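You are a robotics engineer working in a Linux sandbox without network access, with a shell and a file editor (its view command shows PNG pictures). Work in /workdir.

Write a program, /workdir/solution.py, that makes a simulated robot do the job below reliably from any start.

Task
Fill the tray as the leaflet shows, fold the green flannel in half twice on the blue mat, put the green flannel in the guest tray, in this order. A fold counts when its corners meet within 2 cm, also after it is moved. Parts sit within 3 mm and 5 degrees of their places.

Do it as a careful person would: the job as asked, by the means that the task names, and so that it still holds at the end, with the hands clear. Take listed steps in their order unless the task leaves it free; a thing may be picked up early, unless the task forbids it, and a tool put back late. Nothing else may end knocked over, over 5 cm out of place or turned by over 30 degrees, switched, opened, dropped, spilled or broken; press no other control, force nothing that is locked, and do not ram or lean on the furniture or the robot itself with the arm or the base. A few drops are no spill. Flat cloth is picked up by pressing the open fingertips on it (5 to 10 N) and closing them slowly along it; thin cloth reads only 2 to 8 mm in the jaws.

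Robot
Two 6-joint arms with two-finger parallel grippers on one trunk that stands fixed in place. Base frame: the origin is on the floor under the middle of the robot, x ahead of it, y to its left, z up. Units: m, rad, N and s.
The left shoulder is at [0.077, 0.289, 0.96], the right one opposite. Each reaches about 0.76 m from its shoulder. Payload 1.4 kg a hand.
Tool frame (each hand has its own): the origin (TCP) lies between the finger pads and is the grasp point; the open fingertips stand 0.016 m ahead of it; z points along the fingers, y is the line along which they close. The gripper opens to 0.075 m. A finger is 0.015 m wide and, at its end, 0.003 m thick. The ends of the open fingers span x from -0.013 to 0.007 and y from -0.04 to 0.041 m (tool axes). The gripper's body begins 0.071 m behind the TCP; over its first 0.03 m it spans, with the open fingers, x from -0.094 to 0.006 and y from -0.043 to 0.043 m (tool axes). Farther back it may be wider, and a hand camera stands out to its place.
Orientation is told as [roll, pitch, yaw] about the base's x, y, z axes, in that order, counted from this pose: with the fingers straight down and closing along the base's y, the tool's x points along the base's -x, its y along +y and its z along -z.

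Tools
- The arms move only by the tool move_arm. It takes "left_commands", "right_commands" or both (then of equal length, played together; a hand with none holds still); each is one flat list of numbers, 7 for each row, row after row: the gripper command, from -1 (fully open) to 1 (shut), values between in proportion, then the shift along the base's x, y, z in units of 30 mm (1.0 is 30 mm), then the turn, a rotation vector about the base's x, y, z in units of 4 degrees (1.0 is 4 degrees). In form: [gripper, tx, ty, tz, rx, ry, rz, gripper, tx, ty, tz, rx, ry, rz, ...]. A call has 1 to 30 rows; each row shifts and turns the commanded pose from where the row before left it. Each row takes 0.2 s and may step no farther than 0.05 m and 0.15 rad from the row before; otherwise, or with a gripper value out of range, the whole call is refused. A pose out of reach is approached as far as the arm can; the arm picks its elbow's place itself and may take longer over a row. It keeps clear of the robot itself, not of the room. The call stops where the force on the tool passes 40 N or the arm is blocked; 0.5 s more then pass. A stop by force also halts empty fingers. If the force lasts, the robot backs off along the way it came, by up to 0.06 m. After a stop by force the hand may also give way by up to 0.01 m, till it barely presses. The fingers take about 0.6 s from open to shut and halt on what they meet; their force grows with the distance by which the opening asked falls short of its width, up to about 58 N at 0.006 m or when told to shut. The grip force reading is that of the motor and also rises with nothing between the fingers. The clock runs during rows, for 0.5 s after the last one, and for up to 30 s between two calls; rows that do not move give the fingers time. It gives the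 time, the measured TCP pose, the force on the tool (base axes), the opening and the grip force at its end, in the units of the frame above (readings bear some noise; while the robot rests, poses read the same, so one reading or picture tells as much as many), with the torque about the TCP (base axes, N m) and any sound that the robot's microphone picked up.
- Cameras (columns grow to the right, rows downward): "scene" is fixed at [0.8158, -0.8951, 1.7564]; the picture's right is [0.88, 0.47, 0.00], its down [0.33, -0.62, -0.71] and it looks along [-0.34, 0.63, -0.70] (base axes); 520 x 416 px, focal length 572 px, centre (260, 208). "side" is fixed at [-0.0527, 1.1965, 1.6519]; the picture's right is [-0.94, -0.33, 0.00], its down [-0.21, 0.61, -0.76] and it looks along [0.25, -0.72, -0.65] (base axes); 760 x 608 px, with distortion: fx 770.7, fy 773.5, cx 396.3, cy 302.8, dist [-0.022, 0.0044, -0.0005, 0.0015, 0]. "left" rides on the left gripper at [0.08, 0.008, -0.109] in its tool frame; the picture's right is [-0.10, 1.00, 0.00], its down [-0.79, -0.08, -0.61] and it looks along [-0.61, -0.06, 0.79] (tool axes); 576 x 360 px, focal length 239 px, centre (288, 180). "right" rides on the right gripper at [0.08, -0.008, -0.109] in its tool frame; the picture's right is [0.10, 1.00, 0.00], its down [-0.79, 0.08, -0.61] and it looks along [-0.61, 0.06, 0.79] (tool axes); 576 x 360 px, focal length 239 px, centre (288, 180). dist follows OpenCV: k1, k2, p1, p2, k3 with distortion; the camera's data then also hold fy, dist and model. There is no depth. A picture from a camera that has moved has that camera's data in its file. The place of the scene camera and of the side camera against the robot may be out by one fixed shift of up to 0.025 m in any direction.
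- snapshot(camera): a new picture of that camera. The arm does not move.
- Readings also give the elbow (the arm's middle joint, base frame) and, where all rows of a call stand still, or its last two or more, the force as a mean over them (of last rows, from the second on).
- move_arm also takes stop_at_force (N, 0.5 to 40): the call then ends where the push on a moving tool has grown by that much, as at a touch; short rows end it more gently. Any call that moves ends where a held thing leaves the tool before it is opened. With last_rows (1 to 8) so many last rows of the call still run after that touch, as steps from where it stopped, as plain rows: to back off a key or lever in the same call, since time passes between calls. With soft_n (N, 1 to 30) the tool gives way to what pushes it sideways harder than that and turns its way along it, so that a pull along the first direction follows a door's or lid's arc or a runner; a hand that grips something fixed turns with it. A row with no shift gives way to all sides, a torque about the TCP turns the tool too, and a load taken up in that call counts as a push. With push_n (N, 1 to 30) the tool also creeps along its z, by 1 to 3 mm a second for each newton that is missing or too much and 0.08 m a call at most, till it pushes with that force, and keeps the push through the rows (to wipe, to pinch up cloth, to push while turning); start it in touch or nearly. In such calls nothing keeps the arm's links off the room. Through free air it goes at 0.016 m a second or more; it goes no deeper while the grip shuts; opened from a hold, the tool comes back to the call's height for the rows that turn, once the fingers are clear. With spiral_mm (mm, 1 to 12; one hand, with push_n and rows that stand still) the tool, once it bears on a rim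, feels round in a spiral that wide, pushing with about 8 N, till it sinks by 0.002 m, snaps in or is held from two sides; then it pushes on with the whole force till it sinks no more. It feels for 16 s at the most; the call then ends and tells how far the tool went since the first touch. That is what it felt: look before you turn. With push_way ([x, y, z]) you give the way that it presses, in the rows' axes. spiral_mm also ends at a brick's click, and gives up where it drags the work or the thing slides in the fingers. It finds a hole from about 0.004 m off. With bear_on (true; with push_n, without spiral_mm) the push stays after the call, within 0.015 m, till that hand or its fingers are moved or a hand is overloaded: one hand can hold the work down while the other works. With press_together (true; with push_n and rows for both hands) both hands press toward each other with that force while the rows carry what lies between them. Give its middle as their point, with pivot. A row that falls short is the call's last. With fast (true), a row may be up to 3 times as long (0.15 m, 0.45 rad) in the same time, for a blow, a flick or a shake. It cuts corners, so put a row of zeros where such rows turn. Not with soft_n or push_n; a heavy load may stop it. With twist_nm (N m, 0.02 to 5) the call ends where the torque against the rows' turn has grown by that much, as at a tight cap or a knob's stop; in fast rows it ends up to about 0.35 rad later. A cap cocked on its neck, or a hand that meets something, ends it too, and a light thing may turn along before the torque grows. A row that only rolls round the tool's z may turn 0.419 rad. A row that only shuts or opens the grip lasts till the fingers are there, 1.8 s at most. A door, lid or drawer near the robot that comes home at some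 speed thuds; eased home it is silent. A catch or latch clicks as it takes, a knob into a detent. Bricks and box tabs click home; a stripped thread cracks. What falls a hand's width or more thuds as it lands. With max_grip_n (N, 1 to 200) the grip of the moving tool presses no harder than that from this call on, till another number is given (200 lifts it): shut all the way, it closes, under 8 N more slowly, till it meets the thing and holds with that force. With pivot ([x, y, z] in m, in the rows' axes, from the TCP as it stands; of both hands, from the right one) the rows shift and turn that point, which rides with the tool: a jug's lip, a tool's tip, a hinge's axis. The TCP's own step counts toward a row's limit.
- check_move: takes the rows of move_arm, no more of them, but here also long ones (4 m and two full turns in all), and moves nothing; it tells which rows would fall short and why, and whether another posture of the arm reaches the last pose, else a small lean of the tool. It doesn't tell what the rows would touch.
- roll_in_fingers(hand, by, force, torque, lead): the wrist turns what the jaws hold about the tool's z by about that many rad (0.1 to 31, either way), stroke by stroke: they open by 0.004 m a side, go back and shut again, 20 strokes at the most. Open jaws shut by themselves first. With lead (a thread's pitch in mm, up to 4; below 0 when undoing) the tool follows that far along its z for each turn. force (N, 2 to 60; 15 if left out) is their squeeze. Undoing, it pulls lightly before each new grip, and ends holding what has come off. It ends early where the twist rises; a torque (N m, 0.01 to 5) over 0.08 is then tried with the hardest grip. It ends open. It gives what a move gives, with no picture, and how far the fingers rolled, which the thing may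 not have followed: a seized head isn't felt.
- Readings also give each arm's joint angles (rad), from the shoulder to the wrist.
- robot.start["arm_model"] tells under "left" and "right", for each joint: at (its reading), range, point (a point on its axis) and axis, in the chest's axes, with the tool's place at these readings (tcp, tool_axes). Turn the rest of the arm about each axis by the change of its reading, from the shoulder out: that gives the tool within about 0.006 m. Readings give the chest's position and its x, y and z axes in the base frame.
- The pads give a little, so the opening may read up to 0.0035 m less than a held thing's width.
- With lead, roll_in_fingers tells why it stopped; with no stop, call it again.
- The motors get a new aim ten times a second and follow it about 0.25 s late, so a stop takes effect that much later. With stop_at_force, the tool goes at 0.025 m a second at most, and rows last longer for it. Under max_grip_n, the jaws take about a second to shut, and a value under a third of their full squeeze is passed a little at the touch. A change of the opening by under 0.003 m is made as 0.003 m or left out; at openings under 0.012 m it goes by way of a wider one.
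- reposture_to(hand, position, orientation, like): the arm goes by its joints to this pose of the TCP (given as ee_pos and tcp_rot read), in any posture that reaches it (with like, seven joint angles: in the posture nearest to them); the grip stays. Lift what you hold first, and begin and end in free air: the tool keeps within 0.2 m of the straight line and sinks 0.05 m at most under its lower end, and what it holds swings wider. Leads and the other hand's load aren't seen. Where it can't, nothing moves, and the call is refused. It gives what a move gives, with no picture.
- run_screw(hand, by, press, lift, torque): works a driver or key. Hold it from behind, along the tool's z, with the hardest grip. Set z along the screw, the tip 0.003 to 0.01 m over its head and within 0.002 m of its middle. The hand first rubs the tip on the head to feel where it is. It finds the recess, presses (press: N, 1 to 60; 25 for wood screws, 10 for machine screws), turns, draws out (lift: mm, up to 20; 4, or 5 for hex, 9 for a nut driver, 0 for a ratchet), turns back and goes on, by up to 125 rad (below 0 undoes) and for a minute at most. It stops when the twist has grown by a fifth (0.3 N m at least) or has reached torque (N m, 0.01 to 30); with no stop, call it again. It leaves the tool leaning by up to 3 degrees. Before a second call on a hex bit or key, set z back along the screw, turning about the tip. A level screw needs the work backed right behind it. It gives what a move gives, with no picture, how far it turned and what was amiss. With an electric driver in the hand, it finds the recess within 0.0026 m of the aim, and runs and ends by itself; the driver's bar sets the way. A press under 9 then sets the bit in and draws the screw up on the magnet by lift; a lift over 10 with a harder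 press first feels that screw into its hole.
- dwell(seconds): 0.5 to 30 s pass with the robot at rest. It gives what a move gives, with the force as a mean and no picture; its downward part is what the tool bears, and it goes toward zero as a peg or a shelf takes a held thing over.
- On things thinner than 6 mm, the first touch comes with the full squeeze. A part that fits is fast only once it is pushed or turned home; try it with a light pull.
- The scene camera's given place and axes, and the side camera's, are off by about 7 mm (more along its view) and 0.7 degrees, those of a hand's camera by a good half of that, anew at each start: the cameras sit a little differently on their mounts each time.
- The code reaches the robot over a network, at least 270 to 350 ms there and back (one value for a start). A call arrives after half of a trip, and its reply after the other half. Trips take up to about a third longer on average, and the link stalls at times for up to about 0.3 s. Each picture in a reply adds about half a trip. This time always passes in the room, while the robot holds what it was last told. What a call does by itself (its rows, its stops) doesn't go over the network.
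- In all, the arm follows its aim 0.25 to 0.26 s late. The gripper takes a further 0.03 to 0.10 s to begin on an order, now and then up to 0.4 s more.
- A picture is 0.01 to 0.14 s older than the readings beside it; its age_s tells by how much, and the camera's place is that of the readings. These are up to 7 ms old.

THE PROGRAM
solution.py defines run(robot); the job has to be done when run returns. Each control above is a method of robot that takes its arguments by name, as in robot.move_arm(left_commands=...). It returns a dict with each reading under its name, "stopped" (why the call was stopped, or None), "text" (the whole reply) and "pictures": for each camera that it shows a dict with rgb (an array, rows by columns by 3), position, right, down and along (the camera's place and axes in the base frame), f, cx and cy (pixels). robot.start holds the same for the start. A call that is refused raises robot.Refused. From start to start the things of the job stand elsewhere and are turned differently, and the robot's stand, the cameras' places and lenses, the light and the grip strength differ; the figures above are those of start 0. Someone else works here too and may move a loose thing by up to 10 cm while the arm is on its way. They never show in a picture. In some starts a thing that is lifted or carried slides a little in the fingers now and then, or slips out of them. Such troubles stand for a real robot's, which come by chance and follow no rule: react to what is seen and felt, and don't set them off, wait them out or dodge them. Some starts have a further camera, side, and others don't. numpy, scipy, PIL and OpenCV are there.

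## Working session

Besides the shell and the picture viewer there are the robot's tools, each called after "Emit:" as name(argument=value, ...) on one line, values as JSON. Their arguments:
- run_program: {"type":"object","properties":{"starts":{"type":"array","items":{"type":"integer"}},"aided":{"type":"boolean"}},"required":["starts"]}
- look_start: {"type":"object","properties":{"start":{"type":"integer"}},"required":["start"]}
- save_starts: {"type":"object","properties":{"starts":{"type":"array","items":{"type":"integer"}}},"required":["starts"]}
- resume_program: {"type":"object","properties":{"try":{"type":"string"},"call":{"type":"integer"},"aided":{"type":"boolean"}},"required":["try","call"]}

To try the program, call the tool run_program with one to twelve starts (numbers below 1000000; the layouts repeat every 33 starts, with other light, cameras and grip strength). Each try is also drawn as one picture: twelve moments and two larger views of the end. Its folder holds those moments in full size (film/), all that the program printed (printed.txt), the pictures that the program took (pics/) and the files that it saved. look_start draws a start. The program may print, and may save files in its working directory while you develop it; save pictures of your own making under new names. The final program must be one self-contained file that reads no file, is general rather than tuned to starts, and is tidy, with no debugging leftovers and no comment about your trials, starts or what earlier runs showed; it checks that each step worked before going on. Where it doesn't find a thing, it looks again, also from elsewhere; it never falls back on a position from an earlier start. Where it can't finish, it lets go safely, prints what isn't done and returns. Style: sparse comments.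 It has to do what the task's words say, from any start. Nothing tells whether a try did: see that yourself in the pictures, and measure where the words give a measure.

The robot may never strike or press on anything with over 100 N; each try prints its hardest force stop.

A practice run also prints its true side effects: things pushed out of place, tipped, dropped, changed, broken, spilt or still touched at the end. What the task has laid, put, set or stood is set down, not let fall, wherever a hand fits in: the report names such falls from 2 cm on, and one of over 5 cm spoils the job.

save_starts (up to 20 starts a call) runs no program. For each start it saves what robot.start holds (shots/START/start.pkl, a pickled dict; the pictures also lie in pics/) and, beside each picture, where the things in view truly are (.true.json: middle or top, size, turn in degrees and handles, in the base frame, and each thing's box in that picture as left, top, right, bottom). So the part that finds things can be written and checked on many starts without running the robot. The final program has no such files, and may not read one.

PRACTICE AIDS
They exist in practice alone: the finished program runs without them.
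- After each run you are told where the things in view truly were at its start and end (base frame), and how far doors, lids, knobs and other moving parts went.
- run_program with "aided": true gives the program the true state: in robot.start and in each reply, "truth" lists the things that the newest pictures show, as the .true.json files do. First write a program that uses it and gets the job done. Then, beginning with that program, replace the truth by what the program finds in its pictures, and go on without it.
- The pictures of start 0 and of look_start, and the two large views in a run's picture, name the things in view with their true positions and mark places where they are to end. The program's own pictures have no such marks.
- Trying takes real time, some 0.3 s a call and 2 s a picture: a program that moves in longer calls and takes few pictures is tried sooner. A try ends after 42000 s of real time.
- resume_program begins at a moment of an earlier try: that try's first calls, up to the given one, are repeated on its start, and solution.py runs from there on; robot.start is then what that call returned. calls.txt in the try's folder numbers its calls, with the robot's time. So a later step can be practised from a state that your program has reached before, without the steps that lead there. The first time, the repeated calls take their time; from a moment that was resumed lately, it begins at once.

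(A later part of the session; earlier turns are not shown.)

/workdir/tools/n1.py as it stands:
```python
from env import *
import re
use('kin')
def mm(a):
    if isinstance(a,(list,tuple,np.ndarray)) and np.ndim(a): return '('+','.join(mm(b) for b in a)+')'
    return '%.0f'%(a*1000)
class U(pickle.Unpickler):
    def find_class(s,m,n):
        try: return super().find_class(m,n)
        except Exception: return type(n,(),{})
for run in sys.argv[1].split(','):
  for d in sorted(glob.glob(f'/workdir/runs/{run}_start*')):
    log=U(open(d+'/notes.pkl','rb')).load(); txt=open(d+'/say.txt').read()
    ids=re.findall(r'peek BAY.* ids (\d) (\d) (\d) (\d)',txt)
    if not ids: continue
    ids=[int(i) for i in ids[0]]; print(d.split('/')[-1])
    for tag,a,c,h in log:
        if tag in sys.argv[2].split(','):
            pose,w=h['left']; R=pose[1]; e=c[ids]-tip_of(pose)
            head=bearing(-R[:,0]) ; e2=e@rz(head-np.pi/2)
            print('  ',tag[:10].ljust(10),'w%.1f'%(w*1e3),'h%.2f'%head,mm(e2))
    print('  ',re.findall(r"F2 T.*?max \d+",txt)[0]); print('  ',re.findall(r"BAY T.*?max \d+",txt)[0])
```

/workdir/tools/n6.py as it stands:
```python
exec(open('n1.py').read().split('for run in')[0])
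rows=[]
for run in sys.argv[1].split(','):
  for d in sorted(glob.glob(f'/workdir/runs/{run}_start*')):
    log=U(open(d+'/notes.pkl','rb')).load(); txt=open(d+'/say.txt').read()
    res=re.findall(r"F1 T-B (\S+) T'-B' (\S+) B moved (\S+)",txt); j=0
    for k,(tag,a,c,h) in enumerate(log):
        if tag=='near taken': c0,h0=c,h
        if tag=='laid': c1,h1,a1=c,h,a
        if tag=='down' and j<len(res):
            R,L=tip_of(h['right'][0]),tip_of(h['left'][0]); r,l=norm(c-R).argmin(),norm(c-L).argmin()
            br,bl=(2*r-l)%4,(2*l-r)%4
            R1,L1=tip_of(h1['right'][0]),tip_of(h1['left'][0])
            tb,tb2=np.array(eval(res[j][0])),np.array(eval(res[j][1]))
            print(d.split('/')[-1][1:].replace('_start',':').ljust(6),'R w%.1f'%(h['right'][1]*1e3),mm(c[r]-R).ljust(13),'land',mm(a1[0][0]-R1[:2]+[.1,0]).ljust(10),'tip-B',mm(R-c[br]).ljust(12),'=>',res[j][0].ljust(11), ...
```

```bash
cd /workdir; cat src/fill.py
```

```text
# ---------------------------------------------------------------- filling the tray

ABOVE_PARTS = TABLE + 0.085
# Where to look for parts: the hand, the place relative to the tray, the hand's spin.
LOOKOUTS = (('right', (-0.14, -0.19), 0), ('right', (-0.15, -0.33), 0), ('right', (-0.02, -0.23), 0), ('right', (0.06, -0.2), 1),
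            ('right', (0.06, -0.25), -1), ('right', (0.21, -0.2), 0))
ELSEWHERE = (('right', (-0.16, -0.27), 1), ('right', (-0.16, -0.27), -1), ('right', (0.02, -0.34), 0), ('right', (0.2, -0.32), 0),
             ('right', (0.1, -0.12), 0), ('right', (-0.08, -0.05), 0), ('left', (-0.1, -0.05), 0), ('left', (0.08, -0.05), 0),
             ('left', (0.2, 0.06), 0), ('left', (-0.05, 0.18), 0))


class Filler:
    def __init__(self, rig):
        self.rig = rig
        self.tray = Fixtures(rig.world)
        self.parts = kit(self.tray)

    # ---- finding

    def screens(self, part):
        return [self.tray] + [thing for thing in self.rig.things if thing is not part]

    def set_down(self, part, pose):
        on_tray = floor_at(pose[0][:2], self.rig.world.tray) > TABLE
        part.put(pose, self.tray if on_tray else None)
        if part not in self.rig.things:
            self.rig.things.append(part)

    def accept(self, part, fit):
        self.set_down(part, fit.pose)
        part.yaw_doubt = np.hypot(np.sqrt(fit.spread[5, 5]), 0.005)

    def forget(self, part):
        part.base, part.seated = None, False
        self.rig.things = [thing for thing in self.rig.things if thing is not part]

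    def refit(self, part, views, shift=0.003, least=FOUND):
        """Follow a resting part over a short way; None if it is out of sight."""
        fit = Fit(part.shape, part.pose, views, resting_doubt(part.shape, part.pose, shift, part.yaw_doubt), self.screens(part))
        note('refit', self, part, fit)
        if fit.merit > least:
            self.accept(part, fit)
        return bool(fit.merit > least) if fit.seen > 0.4 or fit.merit > least else None

    def examine(self, target, first=None, count=2):
        """Close views of a place from several sides."""
        rig, views = self.rig, []
        for arm in sorted(rig.arms.values(), key=lambda arm: (arm is not first, norm(target - arm_base(arm.hand)))):
            for side in (1, -1):
                for swerve, distance in itertools.product((0.8, 0.55, 0.3, 0.1), (0.19, 0.23, 0.28, 0.34)):
                    with contextlib.suppress(Trouble):
                        views.append(rig.inspect(arm, target, distance, (0.1, 0.85), (side * swerve,)))
                        break
            rig.park(arm)
            if len(views) >= count:
                break
        return views

    def find_tray(self):
        """Look anew where the tray stands, in case it has been pushed."""
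        rig, world = self.rig, self.rig.world
        arm, before = rig.arms['right'], world.tray.copy()
        world.tray_may_move(0.005)
        view = rig.inspect(arm, carry(self.tray.pose, at((0.02, 0), 0.02)), 0.34)
        note('tray', self, self.parts[0], str(view.tray_met), world.tray - before)
        if (view.tray_met or 0) < 0.3:
            world.tray_may_move(0.004, scan_table(view, False, before[:2], (0.12, 0.12))[0])
            if (rig.look(arm).tray_met or 0) < 0.3:
                world.tray_may_move(0.004, before)

    def survey(self, lookouts=LOOKOUTS):
        """Find the parts that are not yet in their places."""
        rig, views = self.rig, []
        for hand, places in itertools.groupby(lookouts, key=lambda lookout: lookout[0]):
            for _, offset, spin in places:
                with contextlib.suppress(Trouble):
                    views.append(rig.inspect(rig.arms[hand], carry(self.tray.pose, at(offset, 0.02)), 0.31, spin=spin))
            rig.park(rig.arms[hand])
        loose = sorted((part for part in self.parts if not part.seated), key=lambda part: part.shape in (POT, TUBE, LID))
        for part in loose:
            if part in rig.things and self.refit(part, views) is False:
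                self.forget(part)
        for search in (self.glance_for, self.search_for):
            for part in loose:
                if part not in rig.things:
                    search(part, views, self.free_spots(0.12 if lookouts is LOOKOUTS else 0.27))

    def free_spots(self, leftmost):
        rig = self.rig
        xy = rig.world.tray[:2] + np.mgrid[-0.27:0.33:0.003, -0.42:leftmost:0.003].reshape(2, -1).T
        spots = np.c_[xy, floor_at(xy, rig.world.tray)]
        rooms = [thing.distance(spots + 0.005 * UP) - 0.005 for thing in rig.things] + [leaflet_distance(spots, rig.world.tray) + 0.02]
        return spots[np.min(rooms, 0) > 0]

    def glance_for(self, part, views, spots):
        fit = first_sure(standing_fits(part.shape, views, spots, self.screens(part)))
        note('found', self, part, fit)
        if fit.merit > SURE:
            self.accept(part, fit)

    def search_for(self, part, views, spots):
        """Look for a part in any attitude, and take a closer look at what seems to be it."""
        shape, screens = part.shape, self.screens(part)
        seats = [shifted(part.seat, rise * UP) for rise in (0, 0.007)] if part.host is self.tray or part.host.seated else []
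        for closer in range(3):
            by_seat = (Fit(shape, seat, views, free_doubt(shape, seat, 0.005, 0.2), screens, (9, 7, 5, 4, 3, 3)) for seat in seats)
            fit = first_sure(itertools.chain(standing_fits(shape, views, spots, screens), by_seat, fallen_fits(shape, views, spots, screens)))
            if fit.merit < SURE:
                others = (shifted(fit.pose, rise * UP) for rise in (0, -0.012, 0.012))
                fit = first_sure(itertools.chain([fit], (Fit(shape, p, views, free_doubt(shape, p, 0.008, 0.2), screens, (9, 7, 5, 4, 3, 3)) for p in others)))
            note('searched', self, part, fit)
            if closer and fit.merit > FOUND:
                return self.accept(part, fit)
            if closer == 2 or fit.merit < 0.08:
                return None
            views = views + self.examine(carry(fit.pose, shape.middle))

    # ---- moving

    def steer(self, arm, offset, goal, gain=0.8):
        """Move the aim by what a frame on the tool misses of its goal, never far from the hand; gives what it misses then."""
        miss = gap(goal, compose(arm.pose, offset))
        step = np.where(np.abs(miss) > [0.004, 0.004, 0.004, 0.03, 0.03, 0.03], 1.0, gain) * miss
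        aim = compose(nudged(compose(arm.aimed(), offset), step), invert(offset))
        lead = aim[0] - arm.pose[0]
        aim = shifted(aim, np.clip(lead, [-0.014, -0.014, -0.022], [0.014, 0.014, 0.03]) - lead)
        if not self.rig.line(arm, aim, pace=0.012, rest=1):
            raise Trouble(f'the {arm.hand} hand was stopped')
        return gap(goal, compose(arm.pose, offset))

    def aloft(self, arm, tool, least, opening=None):
        """The lowest pose over this one from which the hand can travel."""
        best = (-1.0, None)
        for rise in np.arange(least, least + 0.16, 0.015):
            pose = arm.leaning(shifted(tool, rise * UP), most=0.3, margin=0.02)
            if pose:
                room = self.rig.clearance(arm, [arm.joints_for(pose)], opening)
                best = max(best, (room, pose), key=lambda pair: pair[0])
                if room > 0.018:
                    break
        if best[1] is None:
            raise Trouble(f'the {arm.hand} arm has no room to rise')
        return best[1]

    def rise(self, arm, least=0.02):
        tool = arm.pose
        self.rig.line(arm, shifted(tool, least * UP), self.aloft(arm, tool, least + 0.01), pace=0.018)

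    def close_in(self, part, move):
        """Bring the open fingers down around the part, watching it all the way."""
        rig, arm = self.rig, move.arm
        twin, offset = compose(invert(part.pose), move.start), invert(move.hold)
        closing = move.start[1] @ move.hold[1][:, 1]
        upward = unit(UP - closing * closing[2])

        def goal(rise):
            return shifted(compose(part.pose, twin), rise * upward)

        rig.travel(arm, self.aloft(arm, compose(move.start, move.hold), 0.05, move.grip.wide), move.grip.wide)
        view = rig.look(arm)
        moved = [other for other in self.parts if other in rig.things and not other.seated and self.refit(other, [view], 0.002, FOLLOWED) is False]
        if moved and part.alarms < 2:
            part.alarms += 1
            raise Trouble(f'the {moved[0].name} has been moved')
        over = part.top - carry(move.start, move.grip.point)[2] + 0.02
        rig.line(arm, compose(goal(over + 0.012), move.hold), pace=0.02)
        for rises in ((over,), (over / 2, 0.006)):
            for rise in rises:
                self.steer(arm, offset, goal(rise))
            if not self.refit(part, [rig.look(arm)], 0.0011, FOLLOWED):
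                raise Trouble(f'the {part.name} has been moved')
        for _ in range(7):
            miss = self.steer(arm, offset, goal(0))
            note('close in', self, part, miss)
            if norm(miss[:2]) < 0.0013 and abs(miss[2]) < 0.0012:
                break
        if norm(miss[:3]) > 0.005:
            raise Trouble(f'the fingers do not get around the {part.name}')
        return compose(part.pose, twin)

    def take(self, part, move):
        rig, arm, shape = self.rig, move.arm, part.shape
        move.start = start = self.close_in(part, move)
        rig.jaws(arm, 0, max_grip_n=part.squeeze)
        rig.send({arm.hand: [arm.aim] * 2})
        note('shut', self, part, arm.opening - move.grip.width)
        if not max(move.grip.width - 0.007, 0.0003) < arm.opening < move.grip.width + 0.004:
            raise Trouble(f'the {part.name} is not in the fingers')
        view = rig.look(arm)
        pad, closing = carry(start, move.grip.point), arm.pose[1][:, 1]
        spin = rz(gap(arm.pose, compose(start, move.hold))[5] * (has_fallen(start) or not shape.is_round))
        guess = pad + closing * (closing @ (arm.pose[0] - pad)) + spin @ (start[0] - pad), spin @ start[1]
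        fit = Fit(shape, guess, [view], resting_doubt(shape, guess, 0.0006, 0.015), self.screens(part), (4, 3, 2, 2))
        note('gripped', self, part, fit)
        part.put(fit.pose if fit.merit > FOLLOWED else guess, arm)
        rig.lowest = TABLE
        self.note_load(part, arm)
        self.rise(arm, 0.02 + part.sunk * (norm(start[0] - part.seat[0]) < 0.02 if part.host is self.tray else 0))
        self.watch_hold(part, move)

    def note_load(self, part, arm):
        outline = carry(part.local, np.vstack([part.shape.points[::5], part.shape.points[::5] * [1, 1, 0.5]]))
        arm.load = np.c_[outline, np.zeros(len(outline))]

    def holds(self, move):
        return move.arm.grip > 0.99 and move.arm.opening > min(move.grip.width / 10, 0.002)

    def watch_hold(self, part, move):
        """See how the part sits in the fingers: as before, swivelled, or slid."""
        arm, shape = move.arm, part.shape
        if not self.holds(move):
            raise Trouble(f'the {part.name} has slipped out of the fingers')
        view, screens = self.rig.look(arm), self.screens(part)
        if view.tray_met is not None and view.tray_met < 0.15:
            self.rig.world.tray_may_move(0.012)
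            view = self.rig.look(arm)
        pad, closing = carry(arm.pose, PAD * UP), arm.pose[1][:, 1]
        level, sag = unit(cross(closing, UP)), 0.04 if move.grip.width < 0.006 else 0.008

        def fitted(guess, slide, pivot, rock):
            twists = [np.r_[way, 0, 0, 0] for way in (slide * UP, 0.4 * slide * level, 0.0003 * closing)]
            twists += [np.r_[cross(way, guess[0] - pad), way] for way in (pivot * closing, rock * level, 0.006 * UP)]
            return Fit(shape, guess, [view], np.transpose(twists) @ twists, screens, (9, 6, 4, 3, 2, 2)[3 * (pivot < 0.01):])

        fits = [fitted(part.pose, *doubts) for doubts in ((0.0003, 0.006, 0.006), (0.0004, 0.06, sag), (0.005, 0.08, sag))]
        if max(fit.met for fit in fits) < 0.35:
            swung = [(pad + turn(a * closing) @ (part.pose[0] - pad), turn(a * closing) @ part.pose[1]) for a in np.arange(-0.6, 0.61, 0.05)]
            slides = np.array([a * level - b * UP for a in np.arange(-0.008, 0.0081, 0.001) for b in np.arange(0, 0.03, 0.001)])
            fits.append(fitted(best_of(shape, [view], swung, slides, screens)[0], 0.002, 0.03, sag))
        fit = fits[np.argmax([fit.met - handicap for fit, handicap in zip(fits, (0, 0.1, 0.2, 0.3))])]
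        note('held', self, part, fit, fits)
        if fit.merit > FOLLOWED:
            part.put(fit.pose, arm)
            self.note_load(part, arm)

    def lower(self, part, move):
        """Bring the held part down into its place; true if it got there. Fingers stay above the rim of a pot or dish."""
        rig, arm = self.rig, move.arm
        twin, sunk = compose(invert(part.seat), move.goal) if move.seats else None, part.sunk * move.seats

        def goal(rise, aside=0):
            return shifted(compose(part.seat, twin) if move.seats else move.goal, rise * UP + aside)

        def to(rise, aside=0):
            return self.steer(arm, part.local, goal(rise, aside))

        def settle(rises, aside=0):
            for rise in rises:
                miss = to(rise, aside)
                note('over', self, part, rise, miss)
                if rise <= rises[-1] + 0.001 and norm(miss[:2]) < 0.0006 and abs(miss[2]) < 0.003:
                    break

        rig.travel(arm, self.aloft(arm, compose(goal(0), invert(part.local)), sunk + 0.035), pace=0.025)
        self.watch_hold(part, move)
        closing = arm.pose[1][:, 1]
        for along, across_ in ((0, 0), (1, 0), (-1, 0), (0, 1), (0, -1)):
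            aside = 0.002 * (along * cross(closing, UP) + across_ * closing)
            rig.line(arm, compose(goal(sunk + 0.028), invert(part.local)), pace=0.018)
            for rise in (0.02, 0.013):
                to(sunk + rise)
            self.watch_hold(part, move)
            fingers = moved_balls(compose(goal(0), invert(part.local)), hand_balls(arm.hand, JAW))
            short = max(0.0, goal(sunk)[0][2] - fingers[:, 2].min() + 0.001) * (move.seats and part.host is not self.tray)
            settle(sunk + np.array([0.008, 0.005, 0.003, 0.002, 0.002, 0.002]), aside)
            for rise in np.r_[np.arange(sunk - 0.003, short + 0.002, -0.006), [short] * 4]:
                miss = to(rise, aside)
                lag = (arm.pose[0] - arm.aimed()[0])[2]
                note('in', self, part, rise, miss, lag)
                if lag > 0.017 or rise == short and miss[2] > -0.0007:
                    break
            if short and lag < 0.017:
                settle([short] * 6)
            if rise - miss[2] < max(short + 0.003, sunk - 0.005) or not move.seats:
                return True
            rig.line(arm, shifted(arm.pose, (sunk + 0.015) * UP), pace=0.018)
        return False

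    def release(self, part, move):
        rig, arm = self.rig, move.arm
        note('letting go', self, part, gap(part.pose, move.goal))
        lag = (arm.pose[0] - arm.aimed()[0])[2]
        if lag > 0.01:
            rig.line(arm, shifted(arm.aimed(), (lag - 0.007) * UP))
        rig.jaws(arm, arm.opening + move.grip.play + 0.001, 3)
        rig.send({arm.hand: [arm.aim] * 2})
        arm.load = np.zeros((0, 4))
        self.set_down(part, move.rest)
        part.yaw_doubt += 0.03
        rig.world.tray_may_move(0.0007)
        rig.lowest = ABOVE_PARTS
        self.rise(arm, max(part.top - arm.pose[0][2] + 0.025, 0.02))

    def check(self, part, views):
        """See whether the part sits in its place."""
        shape, screens = part.shape, self.screens(part)
        seat = min(part.copies(part.seat), key=lambda pose: norm(gap(pose, part.pose)))
        free = Fit(shape, seat, views, free_doubt(shape, seat, 0.004, 0.12), screens, (9, 6, 4, 3, 2, 2))
        upright = nudged(seat, gap(free.pose, seat) * [1, 1, 0, 0, 0, 1])
        home = max((Fit(shape, pose, views, resting_doubt(shape, pose, 0.002, 0.2), screens) for pose in (seat, upright)), key=lambda fit: fit.met)
        fit = free if free.met > home.met + 0.1 else home
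        off = gap(fit.pose, seat)
        note('check', self, part, fit, off, [home, free])
        if fit.merit < FOLLOWED:
            self.forget(part)
            return
        self.accept(part, fit)
        leeway = (3 if shape is CANDLE else 1) * (1 + 0.15 * max(part.placings - 1, 0))
        errors = norm(off[:2]) / (0.002 if shape is SOAP else 0.003), off[2] / 0.0028, tilt_of(fit.pose) / 0.06, off[5] / 0.05 * (not shape.is_round)
        part.seated = np.abs(errors).max() < leeway
        if part.seated:
            self.set_down(part, between(seat, nudged(seat, gap(home.pose, seat) * [1, 1, 0, 0, 0, 1]), 0.5))

    def put_back(self, part, move):
        """After a mishap: set down what is still held, and get the hand out of the way."""
        rig, arm = self.rig, move.arm
        if part.base is arm and self.holds(move):
            move.goal, move.rest, move.seats = move.start, move.start, False
            with contextlib.suppress(Trouble):
                self.lower(part, move)
                self.release(part, move)
        if part.base is arm and self.holds(move):
            below = carry(part.pose, part.shape.points)
            drop = (below[:, 2] - floor_at(below[:, :2], rig.world.tray)).min()
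            rig.line(arm, shifted(arm.pose, -drop * UP), pace=0.01, stop_at_force=12)
        if arm.grip > 0.99:
            rig.jaws(arm, min(arm.opening + 0.014, JAW), 3)
        if part.base is arm:
            self.forget(part)
        arm.load, rig.lowest = np.zeros((0, 4)), ABOVE_PARTS
        self.rise(arm)
        rig.park(arm)

    def shift(self, part, move):
        """Carry out one lift; true if it went as planned."""
        try:
            self.take(part, move)
            if not self.lower(part, move):
                raise Trouble(f'the {part.name} does not go in')
            self.release(part, move)
        except Trouble as trouble:
            note('trouble', self, part, trouble)
            self.put_back(part, move)
            self.find_tray()
            self.survey()
            return False
        part.placings += move.seats
        if not move.seats:
            self.rig.park(move.arm)
        return True

    def seat(self, part):
        """Get one part into its place, whatever has become of it on the way."""
        rig, wary, arm = self.rig, True, None
        for _ in range(14):
            for lookouts in (LOOKOUTS, ELSEWHERE, LOOKOUTS + ELSEWHERE):
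                if part not in rig.things:
                    self.survey(lookouts)
            if part not in rig.things:
                return
            middle, count = carry(part.pose, part.shape.middle), 3 if part.shape is TUBE else 2
            if norm(part.pose[0] - part.seat[0]) < 0.012:
                self.check(part, self.examine(middle, arm, count))
            elif not part.shape.is_round:
                part.yaw_doubt = 0.1
                if self.refit(part, self.examine(middle, None, count)) is False:
                    self.forget(part)
            if part.seated:
                return
            if part not in rig.things:
                continue
            fallen = has_fallen(part.pose)
            move = Planner(rig, part).first_move(wary)
            note('plan', self, part, move)
            if move is None:
                if not self.make_room(part):
                    return
            elif self.shift(part, move):
                wary, arm = fallen or move.seats, move.arm
            else:
                wary = True

    def make_room(self, part):
        """Take the nearest loose neighbour to the bay."""
        loose = [thing for thing in self.rig.things if thing is not part and not thing.seated and thing.base is None]
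        for other in sorted(loose, key=lambda thing: norm(thing.pose[0] - part.pose[0]))[:3]:
            move = Planner(self.rig, other).to_stop(other.pose)
            if move and norm(other.pose[0] - part.pose[0]) < 0.15:
                self.shift(other, move)
                return True
        return False

    def review(self):
        """Look once more at all that has been seated and is not covered."""
        views = [view for y in (0.04, -0.04) for view in self.examine(carry(self.tray.pose, at((0.11, y), 0.05)))]
        for part in self.parts:
            if part.shape is not CANDLE and part.seated:
                fit = Fit(part.shape, part.pose, views, resting_doubt(part.shape, part.pose, 0.002, 0.05), self.screens(part))
                note('review', self, part, fit, gap(fit.pose, part.seat))
                if fit.seen > 0.4 and (fit.merit < FOLLOWED or norm(gap(fit.pose, part.pose)[:2]) > 0.003):
                    part.seated = False

    def fill(self):
        """Seat the parts in the leaflet's order; of its first four, those behind the tray go first."""
        self.rig.lowest, self.rig.heap = ABOVE_PARTS, 0.05
        self.survey()
        behind = [part for part in self.parts[:4] if part in self.rig.things and carry(invert(self.tray.pose), part.pose[0])[1] > -0.14]
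        for round_ in range(2):
            if round_:
                self.review()
            for part in behind + [part for part in self.parts if part not in behind]:
                if not part.seated:
                    note('next', self, part)
                    self.seat(part)
                if not part.seated and (part not in self.rig.things or norm(part.pose[0] - part.seat[0]) > 0.012):
                    raise Trouble(f'the {part.name} could not be put in its place')
```

```bash
cd /workdir/tools; python n6.py 046,047 2>&1 | cut -c1-175 | tail -40; ls ../net | grep -c syn_
```

```text
46:0   R w4.7 (-8,-13,7)    land (7,-22)    tip-B (33,13,21)   => (12,-2,5)   | L w3.7 (-2,10,0)     (-8,5)    (39,-10,15)  => (-5,-7,6)   err ((-0,-2),(-0,0))
46:10  R w5.8 (-1,-12,1)    land (23,-13)   tip-B (34,8,18)    => (23,-4,10)  | L w6.6 (-12,5,11)    (18,23)   (42,-10,17)  => (-6,-15,13) err ((-4,1),(-3,-1))
46:10  R w3.9 (-3,-12,-3)   land (16,-21)   tip-B (37,5,14)    => (14,-3,4)   | L w3.6 (-4,8,0)      (5,8)     (41,-9,17)   => (5,-5,6)    err ((-2,1),(-2,-0))
46:11  R w4.8 (-4,-13,3)    land (-15,13)   tip-B (33,7,17)    => (7,0,9)     | L w3.8 (2,8,0)       (3,37)    (34,-14,17)  => (-4,-6,5)   err ((1,-3),(4,-0))
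46:15  R w5.8 (-5,-16,-0)   land (7,0)      tip-B (31,7,14)    => (10,-5,4)   | L w4.1 (-3,10,0)     (30,24)   (37,-18,9)   => (-9,-7,5)   err ((4,-4),(-1,0))
46:2   R w4.3 (-4,-13,3)    land (48,-21)   tip-B (34,14,15)   => (1,-2,5)    | L w4.0 (-4,9,-1)     (30,8)    (40,-8,19)   => (-5,-4,6)   err ((-1,-4),(-3,-1))
46:20  R w2.8 (-3,-3,-3)    land (21,-0)    tip-B (35,12,21)   => (16,8,7)    | L w6.2 (-7,11,0)     (16,31)   (45,-8,17)   => (3,-5,6)    err ((-1,-4),(-6,-1))
46:27  R w3.6 (-7,-16,5)    land (15,-14)   tip-B (29,13,12)   => (4,-1,5)    | L w4.0 (-4,9,5)      (17,23)   (35,-15,15)  => (-16,-10,1) err ((4,-4),(0,-1))
46:27  R w4.0 (-7,-20,3)    land (8,-17)    tip-B (35,9,19)    => (4,-2,6)    | L w4.0 (-4,8,3)      (10,8)    (31,-2,17)   => (-12,-8,2)  err ((-1,-2),(8,-9))
46:5   R w5.1 (-9,-0,12)    land (12,-18)   tip-B (35,8,13)    => (21,5,18)   | L w4.0 (1,8,-1)      (3,15)    (34,-8,17)   => (1,-2,6)    err ((-1,-2),(4,-2))
46:5   R w4.6 (-6,-10,5)    land (2,-21)    tip-B (35,8,16)    => (4,-1,6)    | L w4.0 (-0,8,-1)     (11,10)   (37,-14,16)  => (-5,-9,5)   err ((1,-1),(2,3))
46:6   R w5.1 (-5,-11,5)    land (-1,-5)    tip-B (32,10,21)   => (9,3,7)     | L w6.4 (-5,9,6)      (22,30)   (36,-16,11)  => (-4,-4,14)  err ((1,-3),(1,-1))
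46:6   R w3.0 (-2,-10,2)    land (8,-14)    tip-B (33,13,19)   => (39,6,5)    | L w3.8 (0,12,-2)     (3,21)    (38,-10,17)  => (20,-1,6)   err ((0,-3),(-0,-3))
46:8   R w3.4 (-11,5,16)    land (5,-14)    tip-B (37,9,14)    => (8,0,19)    | L w3.8 (-4,6,2)      (7,21)    (39,-14,16)  => (1,-8,6)    err ((-2,-2),(-0,0))
46:9   R w7.0 (-3,-16,-4)   land (9,-17)    tip-B (32,10,15)   => (2,2,5)     | L w6.0 (-4,7,5)      (11,10)   (39,-9,17)   => (-8,-4,5)   err ((2,-4),(0,-2))
47:1   R w4.4 (-2,-8,2)     land (17,-19)   tip-B (36,9,21)    => (12,0,8)    | L w3.5 (-1,8,-1)     (3,7)     (40,-9,17)   => (6,-4,7)    err ((-3,-2),(-0,0))
47:12  R w4.0 (1,-12,-3)    land (-8,-3)    tip-B (33,7,20)    => (21,-5,5)   | L w5.0 (2,8,-2)      (9,30)    (37,-14,18)  => (44,-10,5)  err ((0,-1),(2,1))
47:12  R w4.0 (-2,-10,4)    land (41,-25)   tip-B (31,13,10)   => (0,6,5)     | L w6.5 (-1,12,0)     (19,8)    (36,-10,17)  => (-9,-1,8)   err ((-1,-3),(2,-1))
47:13  R w4.1 (0,-11,-2)    land (22,-19)   tip-B (37,11,20)   => (16,0,3)    | L w5.4 (-3,10,-2)    (7,17)    (41,-10,17)  => (2,-3,7)    err ((-2,1),(0,0))
47:14  R w3.5 (-4,-11,6)    land (-5,-3)    tip-B (32,6,20)    => (17,-5,5)   | L w3.9 (-0,13,1)     (13,26)   (38,-19,16)  => (-1,-7,6)   err ((0,0),(-1,2))
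47:16  R w5.9 (-3,-8,4)     land (6,-5)     tip-B (38,7,20)    => (29,1,6)    | L w6.3 (-2,12,1)     (18,23)   (37,-12,17)  => (0,-1,8)    err ((-4,-0),(1,-1))
47:16  R w5.5 (-5,-8,3)     land (10,-11)   tip-B (35,7,21)    => (18,-2,8)   | L w5.7 (-2,9,1)      (21,19)   (42,-13,16)  => (-4,-5,5)   err ((-0,-2),(-3,1))
47:17  R w2.7 (1,-6,0)      land (-0,-12)   tip-B (34,8,14)    => (21,5,6)    | L w3.7 (1,11,1)      (-1,18)   (37,-11,10)  => (11,-1,4)   err ((-2,-2),(2,1))
47:19  R w3.5 (-4,-9,-2)    land (6,3)      tip-B (38,9,20)    => (14,6,7)    | L w4.1 (-16,4,18)    (23,30)   (43,-15,14)  => (3,2,12)    err ((-3,-3),(-6,1))
47:27  R w4.0 (1,-20,-8)    land (2,-5)     tip-B (39,10,27)   => (29,-15,9)  | L w3.6 (-4,4,4)      (5,28)    (36,-16,16)  => (-3,-19,6)  err ((-4,-1),(2,-1))
47:27  R w3.2 (-2,-6,2)     land (-3,-10)   tip-B (29,8,15)    => (13,1,7)    | L w4.0 (-4,10,-0)    (-12,15)  (40,-10,17)  => (5,-3,6)    err ((4,-3),(-0,1))
47:3   R w3.8 (0,-12,-2)    land (10,-9)    tip-B (34,9,18)    => (10,2,5)    | L w5.2 (-1,9,-1)     (5,21)    (36,-10,13)  => (4,-1,6)    err ((-1,-0),(4,0))
47:3   R w4.5 (-8,-7,12)    land (17,-12)   tip-B (35,10,15)   => (14,0,8)    | L w4.0 (1,9,-1)      (22,13)   (37,-13,17)  => (-4,0,4)    err ((-1,-3),(1,2))
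47:31  R w6.1 (-12,-7,13)   land (17,-14)   tip-B (33,8,20)    => (4,3,19)    | L w2.7 (-13,-4,25)   (18,20)   (37,-18,15)  => (-1,-21,10) err ((-0,-0),(0,0))
47:31  R w3.1 (-13,-14,19)  land (32,-22)   tip-B (37,9,20)    => (6,1,12)    | L w4.1 (-9,7,10)     (17,9)    (41,-15,16)  => (5,0,11)    err ((-3,-0),(-2,1))
47:4   R w3.2 (2,-7,-2)     land (3,-3)     tip-B (31,3,17)    => (21,-1,5)   | L w4.0 (6,12,1)      (33,28)   (33,-13,17)  => (-11,-4,2)  err ((1,1),(5,0))
47:4   R w3.6 (-5,7,15)     land (1,-19)    tip-B (34,5,20)    => (15,-7,6)   | L w3.6 (6,10,-2)     (15,12)   (29,-12,6)   => (16,-6,-1)  err ((0,2),(7,0))
18
```

```bash
cd /workdir; cat runs/047_start*/say.txt | grep -E '^\[[0-9]+ [0-9]+s\] (F2|HOP near|HOP close)' | cut -c1-230 | head -50; cat tools/m2.py | head -50
```

```text
[298 709s] F2 0.15 0.06 ((-1,4),(-1,10),(8,-9)) z(3,9,27,19) max 21 quad ((-2,-11),(155,4),(148,162),(-10,159))
[480 1193s] F2 0.15 0.072 ((-8,9),(-4,10),(-21,-5)) z(7,5,40,28) max 23 quad ((-21,-11),(140,-12),(132,157),(-16,155))
[422 1064s] F2 0.25 0.06 ((13,0),(-3,16),(2,-1)) z(4,9,40,35) max 23 quad ((-4,-5),(156,3),(146,162),(-15,161))
[445 1124s] HOP near high 62 w13.3 ((13,0),(-3,16),(2,-1)) z(4,9,40,35) max 23 => ((0,1),(3,11),(8,-8)) z(3,9,24,17) max 20 quad ((-2,-9),(163,-19),(181,140),(21,148))
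[271 688s] F2 0.15 0.06 ((15,-4),(-2,6),(-1,2)) z(3,9,45,39) max 20 quad ((-3,-2),(151,-17),(166,145),(6,158))
[347 879s] HOP near plain 62 w7.6 ((20,-11),(2,13),(13,-5)) z(3,9,22,18) max 30 => ((19,-20),(18,1),(18,-18)) z(9,12,48,33) max 28 quad ((4,-17),(166,-54),(193,104),(37,113))
[364 920s] HOP near high 62 w10.8 ((19,-20),(18,1),(18,-18)) z(9,12,48,33) max 28 => ((24,-21),(26,-5),(22,-15)) z(3,9,27,19) max 32 quad ((-4,-15),(177,-52),(201,110),(42,111))
[406 1021s] HOP near plain 62 w8.7 ((-27,-4),(-26,10),(-27,11)) z(3,27,33,27) max 29 => ((1,-14),(11,-14),(2,-7)) z(3,34,41,42) max 18 quad ((-4,-36),(131,-83),(181,94),(6,92))
[372 900s] F2 0.25 0.06 ((10,-3),(-1,12),(0,3)) z(3,11,26,14) max 19 quad ((-4,-2),(153,-6),(159,154),(-1,161))
[389 936s] HOP close plain 75 w11.8 ((10,-3),(-1,12),(0,3)) z(3,11,26,14) max 19 => ((-7,5),(-9,18),(-12,10)) z(3,9,19,12) max 20 quad ((-13,4),(140,-17),(174,133),(13,151))
[413 995s] HOP near rolled 62 w13.3 ((-7,5),(-9,18),(-12,10)) z(3,9,19,12) max 20 => ((4,-6),(-8,10),(-8,1)) z(3,9,16,10) max 20 quad ((-13,-9),(151,-10),(158,151),(3,148))
[438 1056s] HOP near high 75 w11.6 ((4,-6),(-8,10),(-8,1)) z(3,9,16,10) max 20 => ((6,-5),(-2,18),(-4,6)) z(3,10,16,11) max 24 quad ((-10,-4),(152,-29),(183,131),(30,152))
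[272 647s] F2 0.15 0.06 ((12,5),(-6,8),(3,-3)) z(3,9,17,14) max 18 quad ((-7,-7),(156,-9),(160,154),(-7,159))
[290 694s] HOP near rolled 75 w10.9 ((12,5),(-6,8),(3,-3)) z(3,9,17,14) max 18 => ((18,-3),(-5,14),(6,-7)) z(3,8,7,12) max 29 quad ((-13,-6),(154,-49),(202,109),(37,150))
[351 862s] HOP near plain 62 w8.2 ((19,-2),(-1,22),(18,5)) z(3,9,6,14) max 31 => ((30,-10),(20,8),(37,-10)) z(3,9,11,15) max 38 quad ((2,-6),(173,-39),(201,125),(37,140))
[210 510s] F2 0.15 0.06 ((15,7),(-2,11),(-1,-12)) z(3,9,38,23) max 25 quad ((-1,-15),(154,-11),(164,144),(7,161))
[373 961s] F2 0.25 0.06 ((7,2),(-10,14),(-4,0)) z(3,9,22,16) max 21 quad ((-11,-2),(153,4),(152,162),(-7,162))
[399 1026s] HOP near high 75 w10.4 ((7,2),(-10,14),(-4,0)) z(3,9,22,16) max 21 => ((2,4),(-11,24),(-10,7)) z(3,9,15,11) max 26 quad ((-14,-0),(148,-31),(187,124),(26,150))
[437 1118s] HOP near high 62 w8.3 ((2,4),(-12,12),(-2,-6)) z(3,9,19,13) max 21 => ((4,6),(-7,24),(3,3)) z(3,9,18,15) max 25 quad ((-17,2),(150,-36),(194,119),(33,156))
[483 1242s] HOP near rolled 75 w11.2 ((3,5),(-1,10),(8,-6)) z(3,9,22,13) max 18 => ((-4,13),(-11,17),(1,1)) z(3,7,18,12) max 20 quad ((-14,-2),(149,-14),(167,152),(9,147))
[229 526s] F2 0.15 0.06 ((4,6),(-2,11),(5,-13)) z(4,11,43,30) max 25 quad ((-3,-19),(153,-3),(151,156),(-11,157))
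[274 635s] HOP close plain 62 w8.8 ((2,1),(-10,17),(2,-4)) z(3,9,22,21) max 24 => ((4,-3),(-5,10),(4,-13)) z(4,15,33,21) max 25 quad ((2,-10),(154,-24),(174,140),(9,125))
[297 689s] HOP near plain 75 w11.9 ((4,-3),(-5,10),(4,-13)) z(4,15,33,21) max 25 => ((3,3),(3,10),(9,-10)) z(3,9,19,13) max 21 quad ((2,-13),(164,-6),(167,156),(12,127))
[500 1273s] F2 0.15 0.072 ((13,0),(-2,0),(-1,-15)) z(3,9,26,13) max 21 quad ((-3,-17),(153,-23),(155,143),(-3,152))
[216 536s] F2 0.25 0.06 ((9,10),(44,33),(75,51)) z(3,33,22,13) max 91 quad ((1,-1),(147,-5),(156,155),(-4,167))
[500 1268s] F2 0.25 0.06 ((4,1),(4,19),(16,2)) z(3,10,22,16) max 21 quad ((-1,0),(155,3),(150,165),(-7,166))
[290 706s] F2 0.15 0.06 ((19,0),(8,9),(-2,5)) z(3,8,42,33) max 22 quad ((-8,-3),(151,-18),(168,141),(14,155))
[330 797s] HOP close plain 62 w8.3 ((6,9),(3,19),(-1,13)) z(3,9,27,17) max 19 => ((8,4),(14,0),(6,1)) z(12,23,52,43) max 14 quad ((12,-9),(152,-30),(188,121),(11,97))
[501 1258s] F2 0.15 0.072 ((13,-6),(1,-8),(3,-19)) z(3,9,21,16) max 19 quad ((-8,-21),(150,-29),(160,136),(-2,150))
exec(open('/workdir/tools/m1.py').read().split('for L in')[0])
for L in [LAYOUTS[int(a)] for a in sys.argv[1:]] or LAYOUTS:
    robot, rig = make(L); S.fake_fill(rig); f = S.Lab(rig); print(L, f.station.round(3), f.mat_corner.round(3))
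    st = f.station; SEEN = []; f.bottoms = lambda: None
    def note(tag, *a):
        if tag == 'stretched':
            print('    ', [(h, S.tip_of(a.pose).round(3), round(np.arccos(-a.pose[1][2,2]),2)) for h, a in rig.arms.items()], 'links', S.norm(S.link_balls('left', f.left.q)[:, None, :3] - S.link_balls('right', f.right.q)[:, :3]).min().round(3)) if os.environ.get('V') else 0
            if len(SEEN)<2: POLY[0] = rect(st + [0.0, 0.01], .31, .31) if SEEN else [st + [0, .02], st + [.21, .2], st + [0, .39]]; SEEN.append(1)
    S.note = note
    def t(name, fn):
        t0, c0 = robot.t, time.process_time()
        try: r = fn(); print('  ', name, 'ok %.0fs cpu %.1f' % (robot.t - t0, time.process_time() - c0)) if os.environ.get('V') else 0; return r
        except S.Trouble as e:
            print('  ', name, 'TROUBLE', e, [(x.name, x.lineno) for x in traceback.extract_tb(e.__traceback__)[2:6]]); f.recover()
    w = S.TRAIL_WAY; n = S.left_of(w)
    POLY[0] = [st - .0 * w, st + .24 * w - .09 * n, st + .40 * w, st + .24 * w + .09 * n]
    o = t('survey', f.survey)
    t('spread', lambda: f.spread(o))
    POLY[0] = rect(st + [0.0, 0.01], .31, .31)
    o = t('survey', f.survey); ends = o.near_edge(); assert ends
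    x = max(f.mat_corner[0] + 0.035, 0.31) + .025
    f.take_near_corners(ends)
    for start, tr, tl in ((-0.025, 0, 0), (-0.075, 0, 0), (-0.025, -0.4, 0.2), (-0.075, -0.8, 0.0), (-0.075, 0.35, -0.2), (-0.075, -0.4, 0.2)):
        S.TUNE.update(start=start, tr=tr, tl=tl); t(f'lay {start} {tr}', lambda: f.lay(.228, .26))
    f.recover()
    POLY[0] = rect(np.array([x, st[1] + .01]), .31, .31)
    t('fold_once', lambda: f.fold_once(ends)); rig.park(f.right)
    q = rect(np.array([x, st[1] + .01]), .158, .31); POLY[0] = q
    for r2, w2 in (.25, .06), (.15, .072):
        S.TUNE.update(roll2=r2, w2=w2); f.survey(); t('fold_again', lambda: f.fold_again(q))
    q = rect(q[0], .158, .158); POLY[0] = q
    t('relay', lambda: f.relay(q, q[0]))
    for style, release in ('near', 'rolled'), ('close', 'high'), ('far', 'plain'), ('spine', 'plain'), ('apex', 'plain'):
        f.survey(.014, (.03,)); t(style, lambda: f.hop(q, style, release, .075))
```

```bash
cd /workdir; cp -r src src_v6; sed -n 1,65p src/z9.py | cut -c1-200; sed -n 1,30p tools/m1.py | cut -c1-220; grep -n "class Trouble" -A3 src/*.py; sed -n 1,25p src/kin.py; grep -n "def tray_may_move" -A14 src/world.py
```

```text
TUNE = dict(xr=0.033, xl=0.039, yr=-0.008, yl=0.003, y2=0.033, d3=0.065, roll=0.55, z=0.02, open=0.022)
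def rel(rig, ids):
    c = corners(rig)[ids]
    return mm(c[1:, :2] - c[0, :2]) + ' z' + mm(c[:, 2] - TABLE) + ' max ' + mm(norm(c[:, None, :2] - c[:, :2]).max())
def worst(rig):
    c = corners(rig)[:, :2]; return norm(c[:, None] - c).max()
def peeks(f, arm, spot, heading, tag, ids, ways=((0, 0.15), (0.8, 0.9), (0, 1.0), (-0.8, 0.9))):
    target = at(spot, f.floor(spot + 0.02 * towards(heading)) + 0.012); ns = []
    for off, tilt in ways:
        v = f.peek([arm], target, heading + off, tilt); ns.append(v and v.n)
    say('peek', tag, *ns, 'ids', *ids)
def one_round(f, rng, ends):
    rig = f.rig
    below = f.fold_once(ends)
    held = [a for a in DEV['log'] if a[0] == 'down'][-1]
    T, T2 = (norm(held[2] - tip_of(held[3][h][0])).argmin() for h in ('right', 'left'))
    ids = [(2 * T - T2) % 4, T, (2 * T2 - T) % 4, T2]
    ways = ((0, 0.15), (0.6, 0.8), (-0.6, 0.8))
    peeks(f, f.left, below[1], -np.pi / 4, 'F1', ids[2:], ways)
    peeks(f, f.right, below[0], np.pi / 4, 'F1', ids[:2], ways)
    rig.park(f.right)
    q = f.survey(0.008).quad()
    c = corners(rig)[ids]; say('F1 T-B', mm(c[1] - c[0]), "T'-B'", mm(c[3] - c[2]), 'B moved', mm(c[[0, 2], :2] - below), 'quad', mm(q - c[0, :2]))
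    if max(norm((c[1] - c[0])[:2]), norm((c[3] - c[2])[:2])) > 0.018:
        return f.reopen(q)
    save_rig(rig, DEV['tray'])
    f.fold_again(q)
    q = f.survey(0.014, (0.0,)).quad(); say("F2 T,B',T'", rel(rig, ids), 'quad', mm(q - corners(rig)[ids[0], :2]))
    f.make_way()
    peeks(f, f.right, q[0], np.pi / 4, 'F2', ids)
    rig.park(f.right)
    if worst(rig) > 0.045: return
    save_rig(rig, DEV['tray'])
    TUNE['d3'] = float(rng.choice([0.045, 0.065]))
    f.stow(q)
    centre = carry(flat_pose(rig.world.tray), at(BAY, 0))[:2]
    q = f.survey(0.022, (centre[1] - f.station[1] - 0.02,)).quad()
    say("BAY T,B',T'", rel(rig, ids), 'quad', mm(q - centre), 'd3', mm(TUNE['d3']))
    peeks(f, f.left, q[3], -np.pi / 4, 'BAY', ids)
def cloth_lab(rig, until):
    f = Flannel(rig)
    rng = np.random.default_rng(int(rig.world.tray[0] * 1e6))
    say('station', f.station, f.mat_corner)
    tries, o = 0, None
    while DEV['t'] < until:
        try:
            if o is None or not o.near_edge(): o = f.survey(0.005 + 0.005 * f.folds, more=True)
            ends = o.near_edge(); note('SURVEY', f, ends and [c.tip - f.station for c in ends], o.area / SHEET ** 2)
            if ends is None or tries > 2 or f.folds:
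                tries = 0; o = f.spread(o); continue
            tries += 1; o = None
            if not f.corner_pinch(f.right, ends[0]):
                f.hand_over(ends[0]); note('handed over', f); continue
            one_round(f, rng, ends); tries = 0
        except Trouble as e:
            note('TROUBLE', f, str(e), [t.name for t in traceback.extract_tb(e.__traceback__)[1:5]]); o = None
            with contextlib.suppress(Trouble): f.recover()
def fake_fill(rig):
    tray = Fixtures(rig.world)
    for part in kit(tray):
        part.put(part.seat, tray); rig.things.append(part)
    return rig
def run(robot):
    cloth_lab(fake_fill(begin(robot)), 1150)
from mock import *
import traceback, cv2, time
POLY = [None]
def fake_map(views, points):
    o = points[0, 0, :2]; m = np.zeros(points.shape[:2], np.uint8)
    cv2.fillPoly(m, [np.round((np.array(POLY[0]) - o) / .002 * 16).astype(np.int32)[:, ::-1]], 1, shift=4)
    return m, np.zeros(m.shape, bool)
S.cloth_map = fake_map
def rect(c, w, h, yaw=0): return c + np.array([[0, 0], [w, 0], [w, h], [0, h]]) @ S.rz(yaw)[:2, :2].T
for L in [LAYOUTS[int(a)] for a in sys.argv[1:]] or LAYOUTS:
    robot, rig = make(L); S.fake_fill(rig); f = S.Flannel(rig); print(L, f.station.round(3), f.mat_corner.round(3))
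    st = f.station; SEEN = []
    def note(tag, *a):
        if tag == 'stretched': POLY[0] = rect(st + [0.0, 0.01], .31, .31) if SEEN else [st + [0, .02], st + [.21, .2], st + [0, .39]]; SEEN.append(1)
    S.note = note
    def t(name, fn):
        t0, c0 = robot.t, time.process_time()
        try: r = fn(); print('  ', name, 'ok %.0fs cpu %.1f' % (robot.t - t0, time.process_time() - c0)) if os.environ.get('V') else 0; return r
        except S.Trouble as e:
            print('  ', name, 'TROUBLE', e, [(x.name, x.lineno) for x in traceback.extract_tb(e.__traceback__)[2:6]]); f.recover()
    def peeks(arm, spot, heading):
        out = []
        for off, tilt in ((0, 0.15), (0.8, 0.9), (0, 1.0), (-0.8, 0.9)):
            target = S.at(spot, .752)
            if f.peek([arm], target, heading + off, tilt):
                d = target - S.carry(arm.aimed(), [.08, 0, -.109]); out.append('%.2f/%.2f' % (np.arccos(-S.unit(d)[2]), S.norm(d)))
            else: out.append(None)
        print('   peeks', arm.hand, *out)
    w = S.TRAIL_WAY; n = S.left_of(w)
    POLY[0] = [st - .0 * w, st + .24 * w - .09 * n, st + .40 * w, st + .24 * w + .09 * n]
src/kin.py:17:class Trouble(Exception):
src/kin.py-18-    pass
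src/kin.py-19-
src/kin.py-20-
"""Fill the guest tray, then flatten the flannel, fold it twice and lay it in the tray."""
import contextlib
import copy
import functools
import itertools

import cv2
import numpy as np
from scipy import ndimage
from scipy.spatial import ConvexHull
from scipy.spatial.transform import Rotation as Rot

TABLE = 0.74
UP = np.array([0.0, 0.0, 1.0])


class Trouble(Exception):
    pass


# ---------------------------------------------------------------- geometry

def rx(a):
    c, s = np.cos(a), np.sin(a)
    return np.array([[1, 0, 0], [0, c, -s], [0, s, c]])
212:    def tray_may_move(self, by, to=None):
213-        n = len(self.x)
214-        start = self.tray if to is None else to
215-        self.mean = np.r_[self.mean, self.mean[-3:] + start - self.tray]
216-        self.x = np.r_[self.x, start]
217-        self.prior = np.pad(self.prior, (0, 3))
218-        self.prior[n - 3:, n - 3:] += np.kron([[1, -1], [-1, 1]], np.diag(np.array([by, by, 4 * by]) ** -2.0))
219-        self.solve(1)
220-
221-    def camera(self, view, tray_at):
222-        """A hand camera's pose as the fit has it, and the derivative of it, tray and mat by the state."""
223-        tool, by_flaws = flawed(view.hand, self.flaws(view.hand), *view.state)
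224-        pose = compose(tool, view.mount)
225-        by_flaws[:3] += cross(by_flaws[3:].T, pose[0] - tool[0]).T
226-        D = np.zeros((12, len(self.x)))
```

```bash
cd /workdir; for s in runs/047_start*; do grep -B3 -E 'TROUBLE (no free|the flannel lies out|the left hand was)' $s/say.txt | cut -c1-260 | sed "s/^/${s##*start} /"; done | head -40
```

```text
1 [124 286s] picked (-3,276) True | T ((572,396,9),(559,165,113),(460,128,3),(395,408,13)) open 0.55 | l 3 (1,2,-0) w4.4 | r 1 (-8,-18,-0) w4.2
1 [126 291s] stretched 228 228 | T ((343,384,183),(299,161,322),(279,225,102),(304,405,320)) open 0.18 | l 3 (-2,-0,1) w4.4 | r 1 (-10,-16,0) w4.2
1 [138 318s] trailed False 373 | T ((602,365,3),(561,162,111),(433,230,8),(664,401,25)) open 0.3 | r 1 (-7,-19,-1) w4.2
1 [138 318s] TROUBLE no free way for the left arm [spread pick take hover] | T ((602,365,3),(561,162,111),(433,230,8),(664,401,25)) open 0.3 | r 1 (-7,-19,-1) w4.2
13 [124 304s] picked (-0,300) True | T ((545,406,8),(564,176,113),(404,144,3),(398,426,11)) open 0.6 | l 3 (3,-1,-2) w4.1 | r 1 (-2,-8,-3) w5.8
13 [126 310s] stretched 228 228 | T ((360,376,181),(303,172,310),(258,242,92),(303,406,316)) open 0.16 | l 3 (-1,-1,-2) w3.7 | r 1 (-4,-7,-5) w5.8
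13 [138 337s] trailed False 405 | T ((574,373,3),(564,174,112),(426,239,9),(652,389,37)) open 0.31 | r 1 (-1,-8,-3) w5.8
13 [138 337s] TROUBLE no free way for the left arm [spread pick take hover] | T ((574,373,3),(564,174,112),(426,239,9),(652,389,37)) open 0.31 | r 1 (-1,-8,-3) w5.8
14 [449 1140s] stretched 275 280 | T ((217,313,241),(218,478,335),(168,319,71),(216,212,313)) open 0.27 | l 1 (2,-22,17) w2.3 | r 3 (-4,-8,2) w3.5
14 [461 1163s] trailed False 500 | T ((462,310,39),(567,485,14),(292,344,23),(474,214,107)) open 0.42 | r 3 (-3,-9,3) w3.5
14 [462 1166s] STOP None ['left hand out of reach, approached as far as the arm can: row 1 (row 1: the arm would meet the other arm; short by 0.004 m and 0.0 rad)'] {'right': array([0.477, 0.223, 0.844])}
14 [462 1166s] TROUBLE the left hand was stopped on its way [spread pick take hover] | T ((462,310,39),(567,485,14),(292,344,23),(474,214,107)) open 0.42 | r 3 (-3,-9,3) w3.5
19 [392 1029s] picked (5,220) True | T ((375,179,3),(353,356,14),(509,393,10),(506,174,125)) open 0.44 | l 1 (-6,1,3) w4.3 | r 3 (-12,-12,14) w6.5
19 [394 1035s] stretched 228 229 | T ((221,235,97),(248,404,317),(292,381,211),(253,162,337)) open 0.19 | l 1 (-8,-3,2) w4.3 | r 3 (-7,-16,15) w6.2
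19 [406 1058s] trailed False 436 | T ((378,242,4),(604,406,49),(530,386,9),(505,165,124)) open 0.32 | r 3 (-12,-15,14) w6.2
19 [406 1058s] TROUBLE the flannel lies out of reach [spread pick] | T ((378,242,4),(604,406,49),(530,386,9),(505,165,124)) open 0.32 | r 3 (-12,-15,14) w6.2
27 [104 248s] stretched 228 229 | T ((220,514,319),(222,277,331),(213,539,332),(183,592,48)) open 0.18 | l 0 (-1,-1,0) w3.6 | r 1 (-3,-10,12) w3.2
27 [107 255s] LAY 260 -0.075 -0.4 0.2 (197,256,123) (-36,45,18) 248
27 [116 271s] trailed False 541 | T ((585,493,13),(471,278,122),(582,525,3),(292,583,21)) open 0.45 | r 1 (-9,-10,8) w3.2
27 [116 271s] TROUBLE the flannel lies out of reach [spread pick] | T ((585,493,13),(471,278,122),(582,525,3),(292,583,21)) open 0.45 | r 1 (-9,-10,8) w3.2
```

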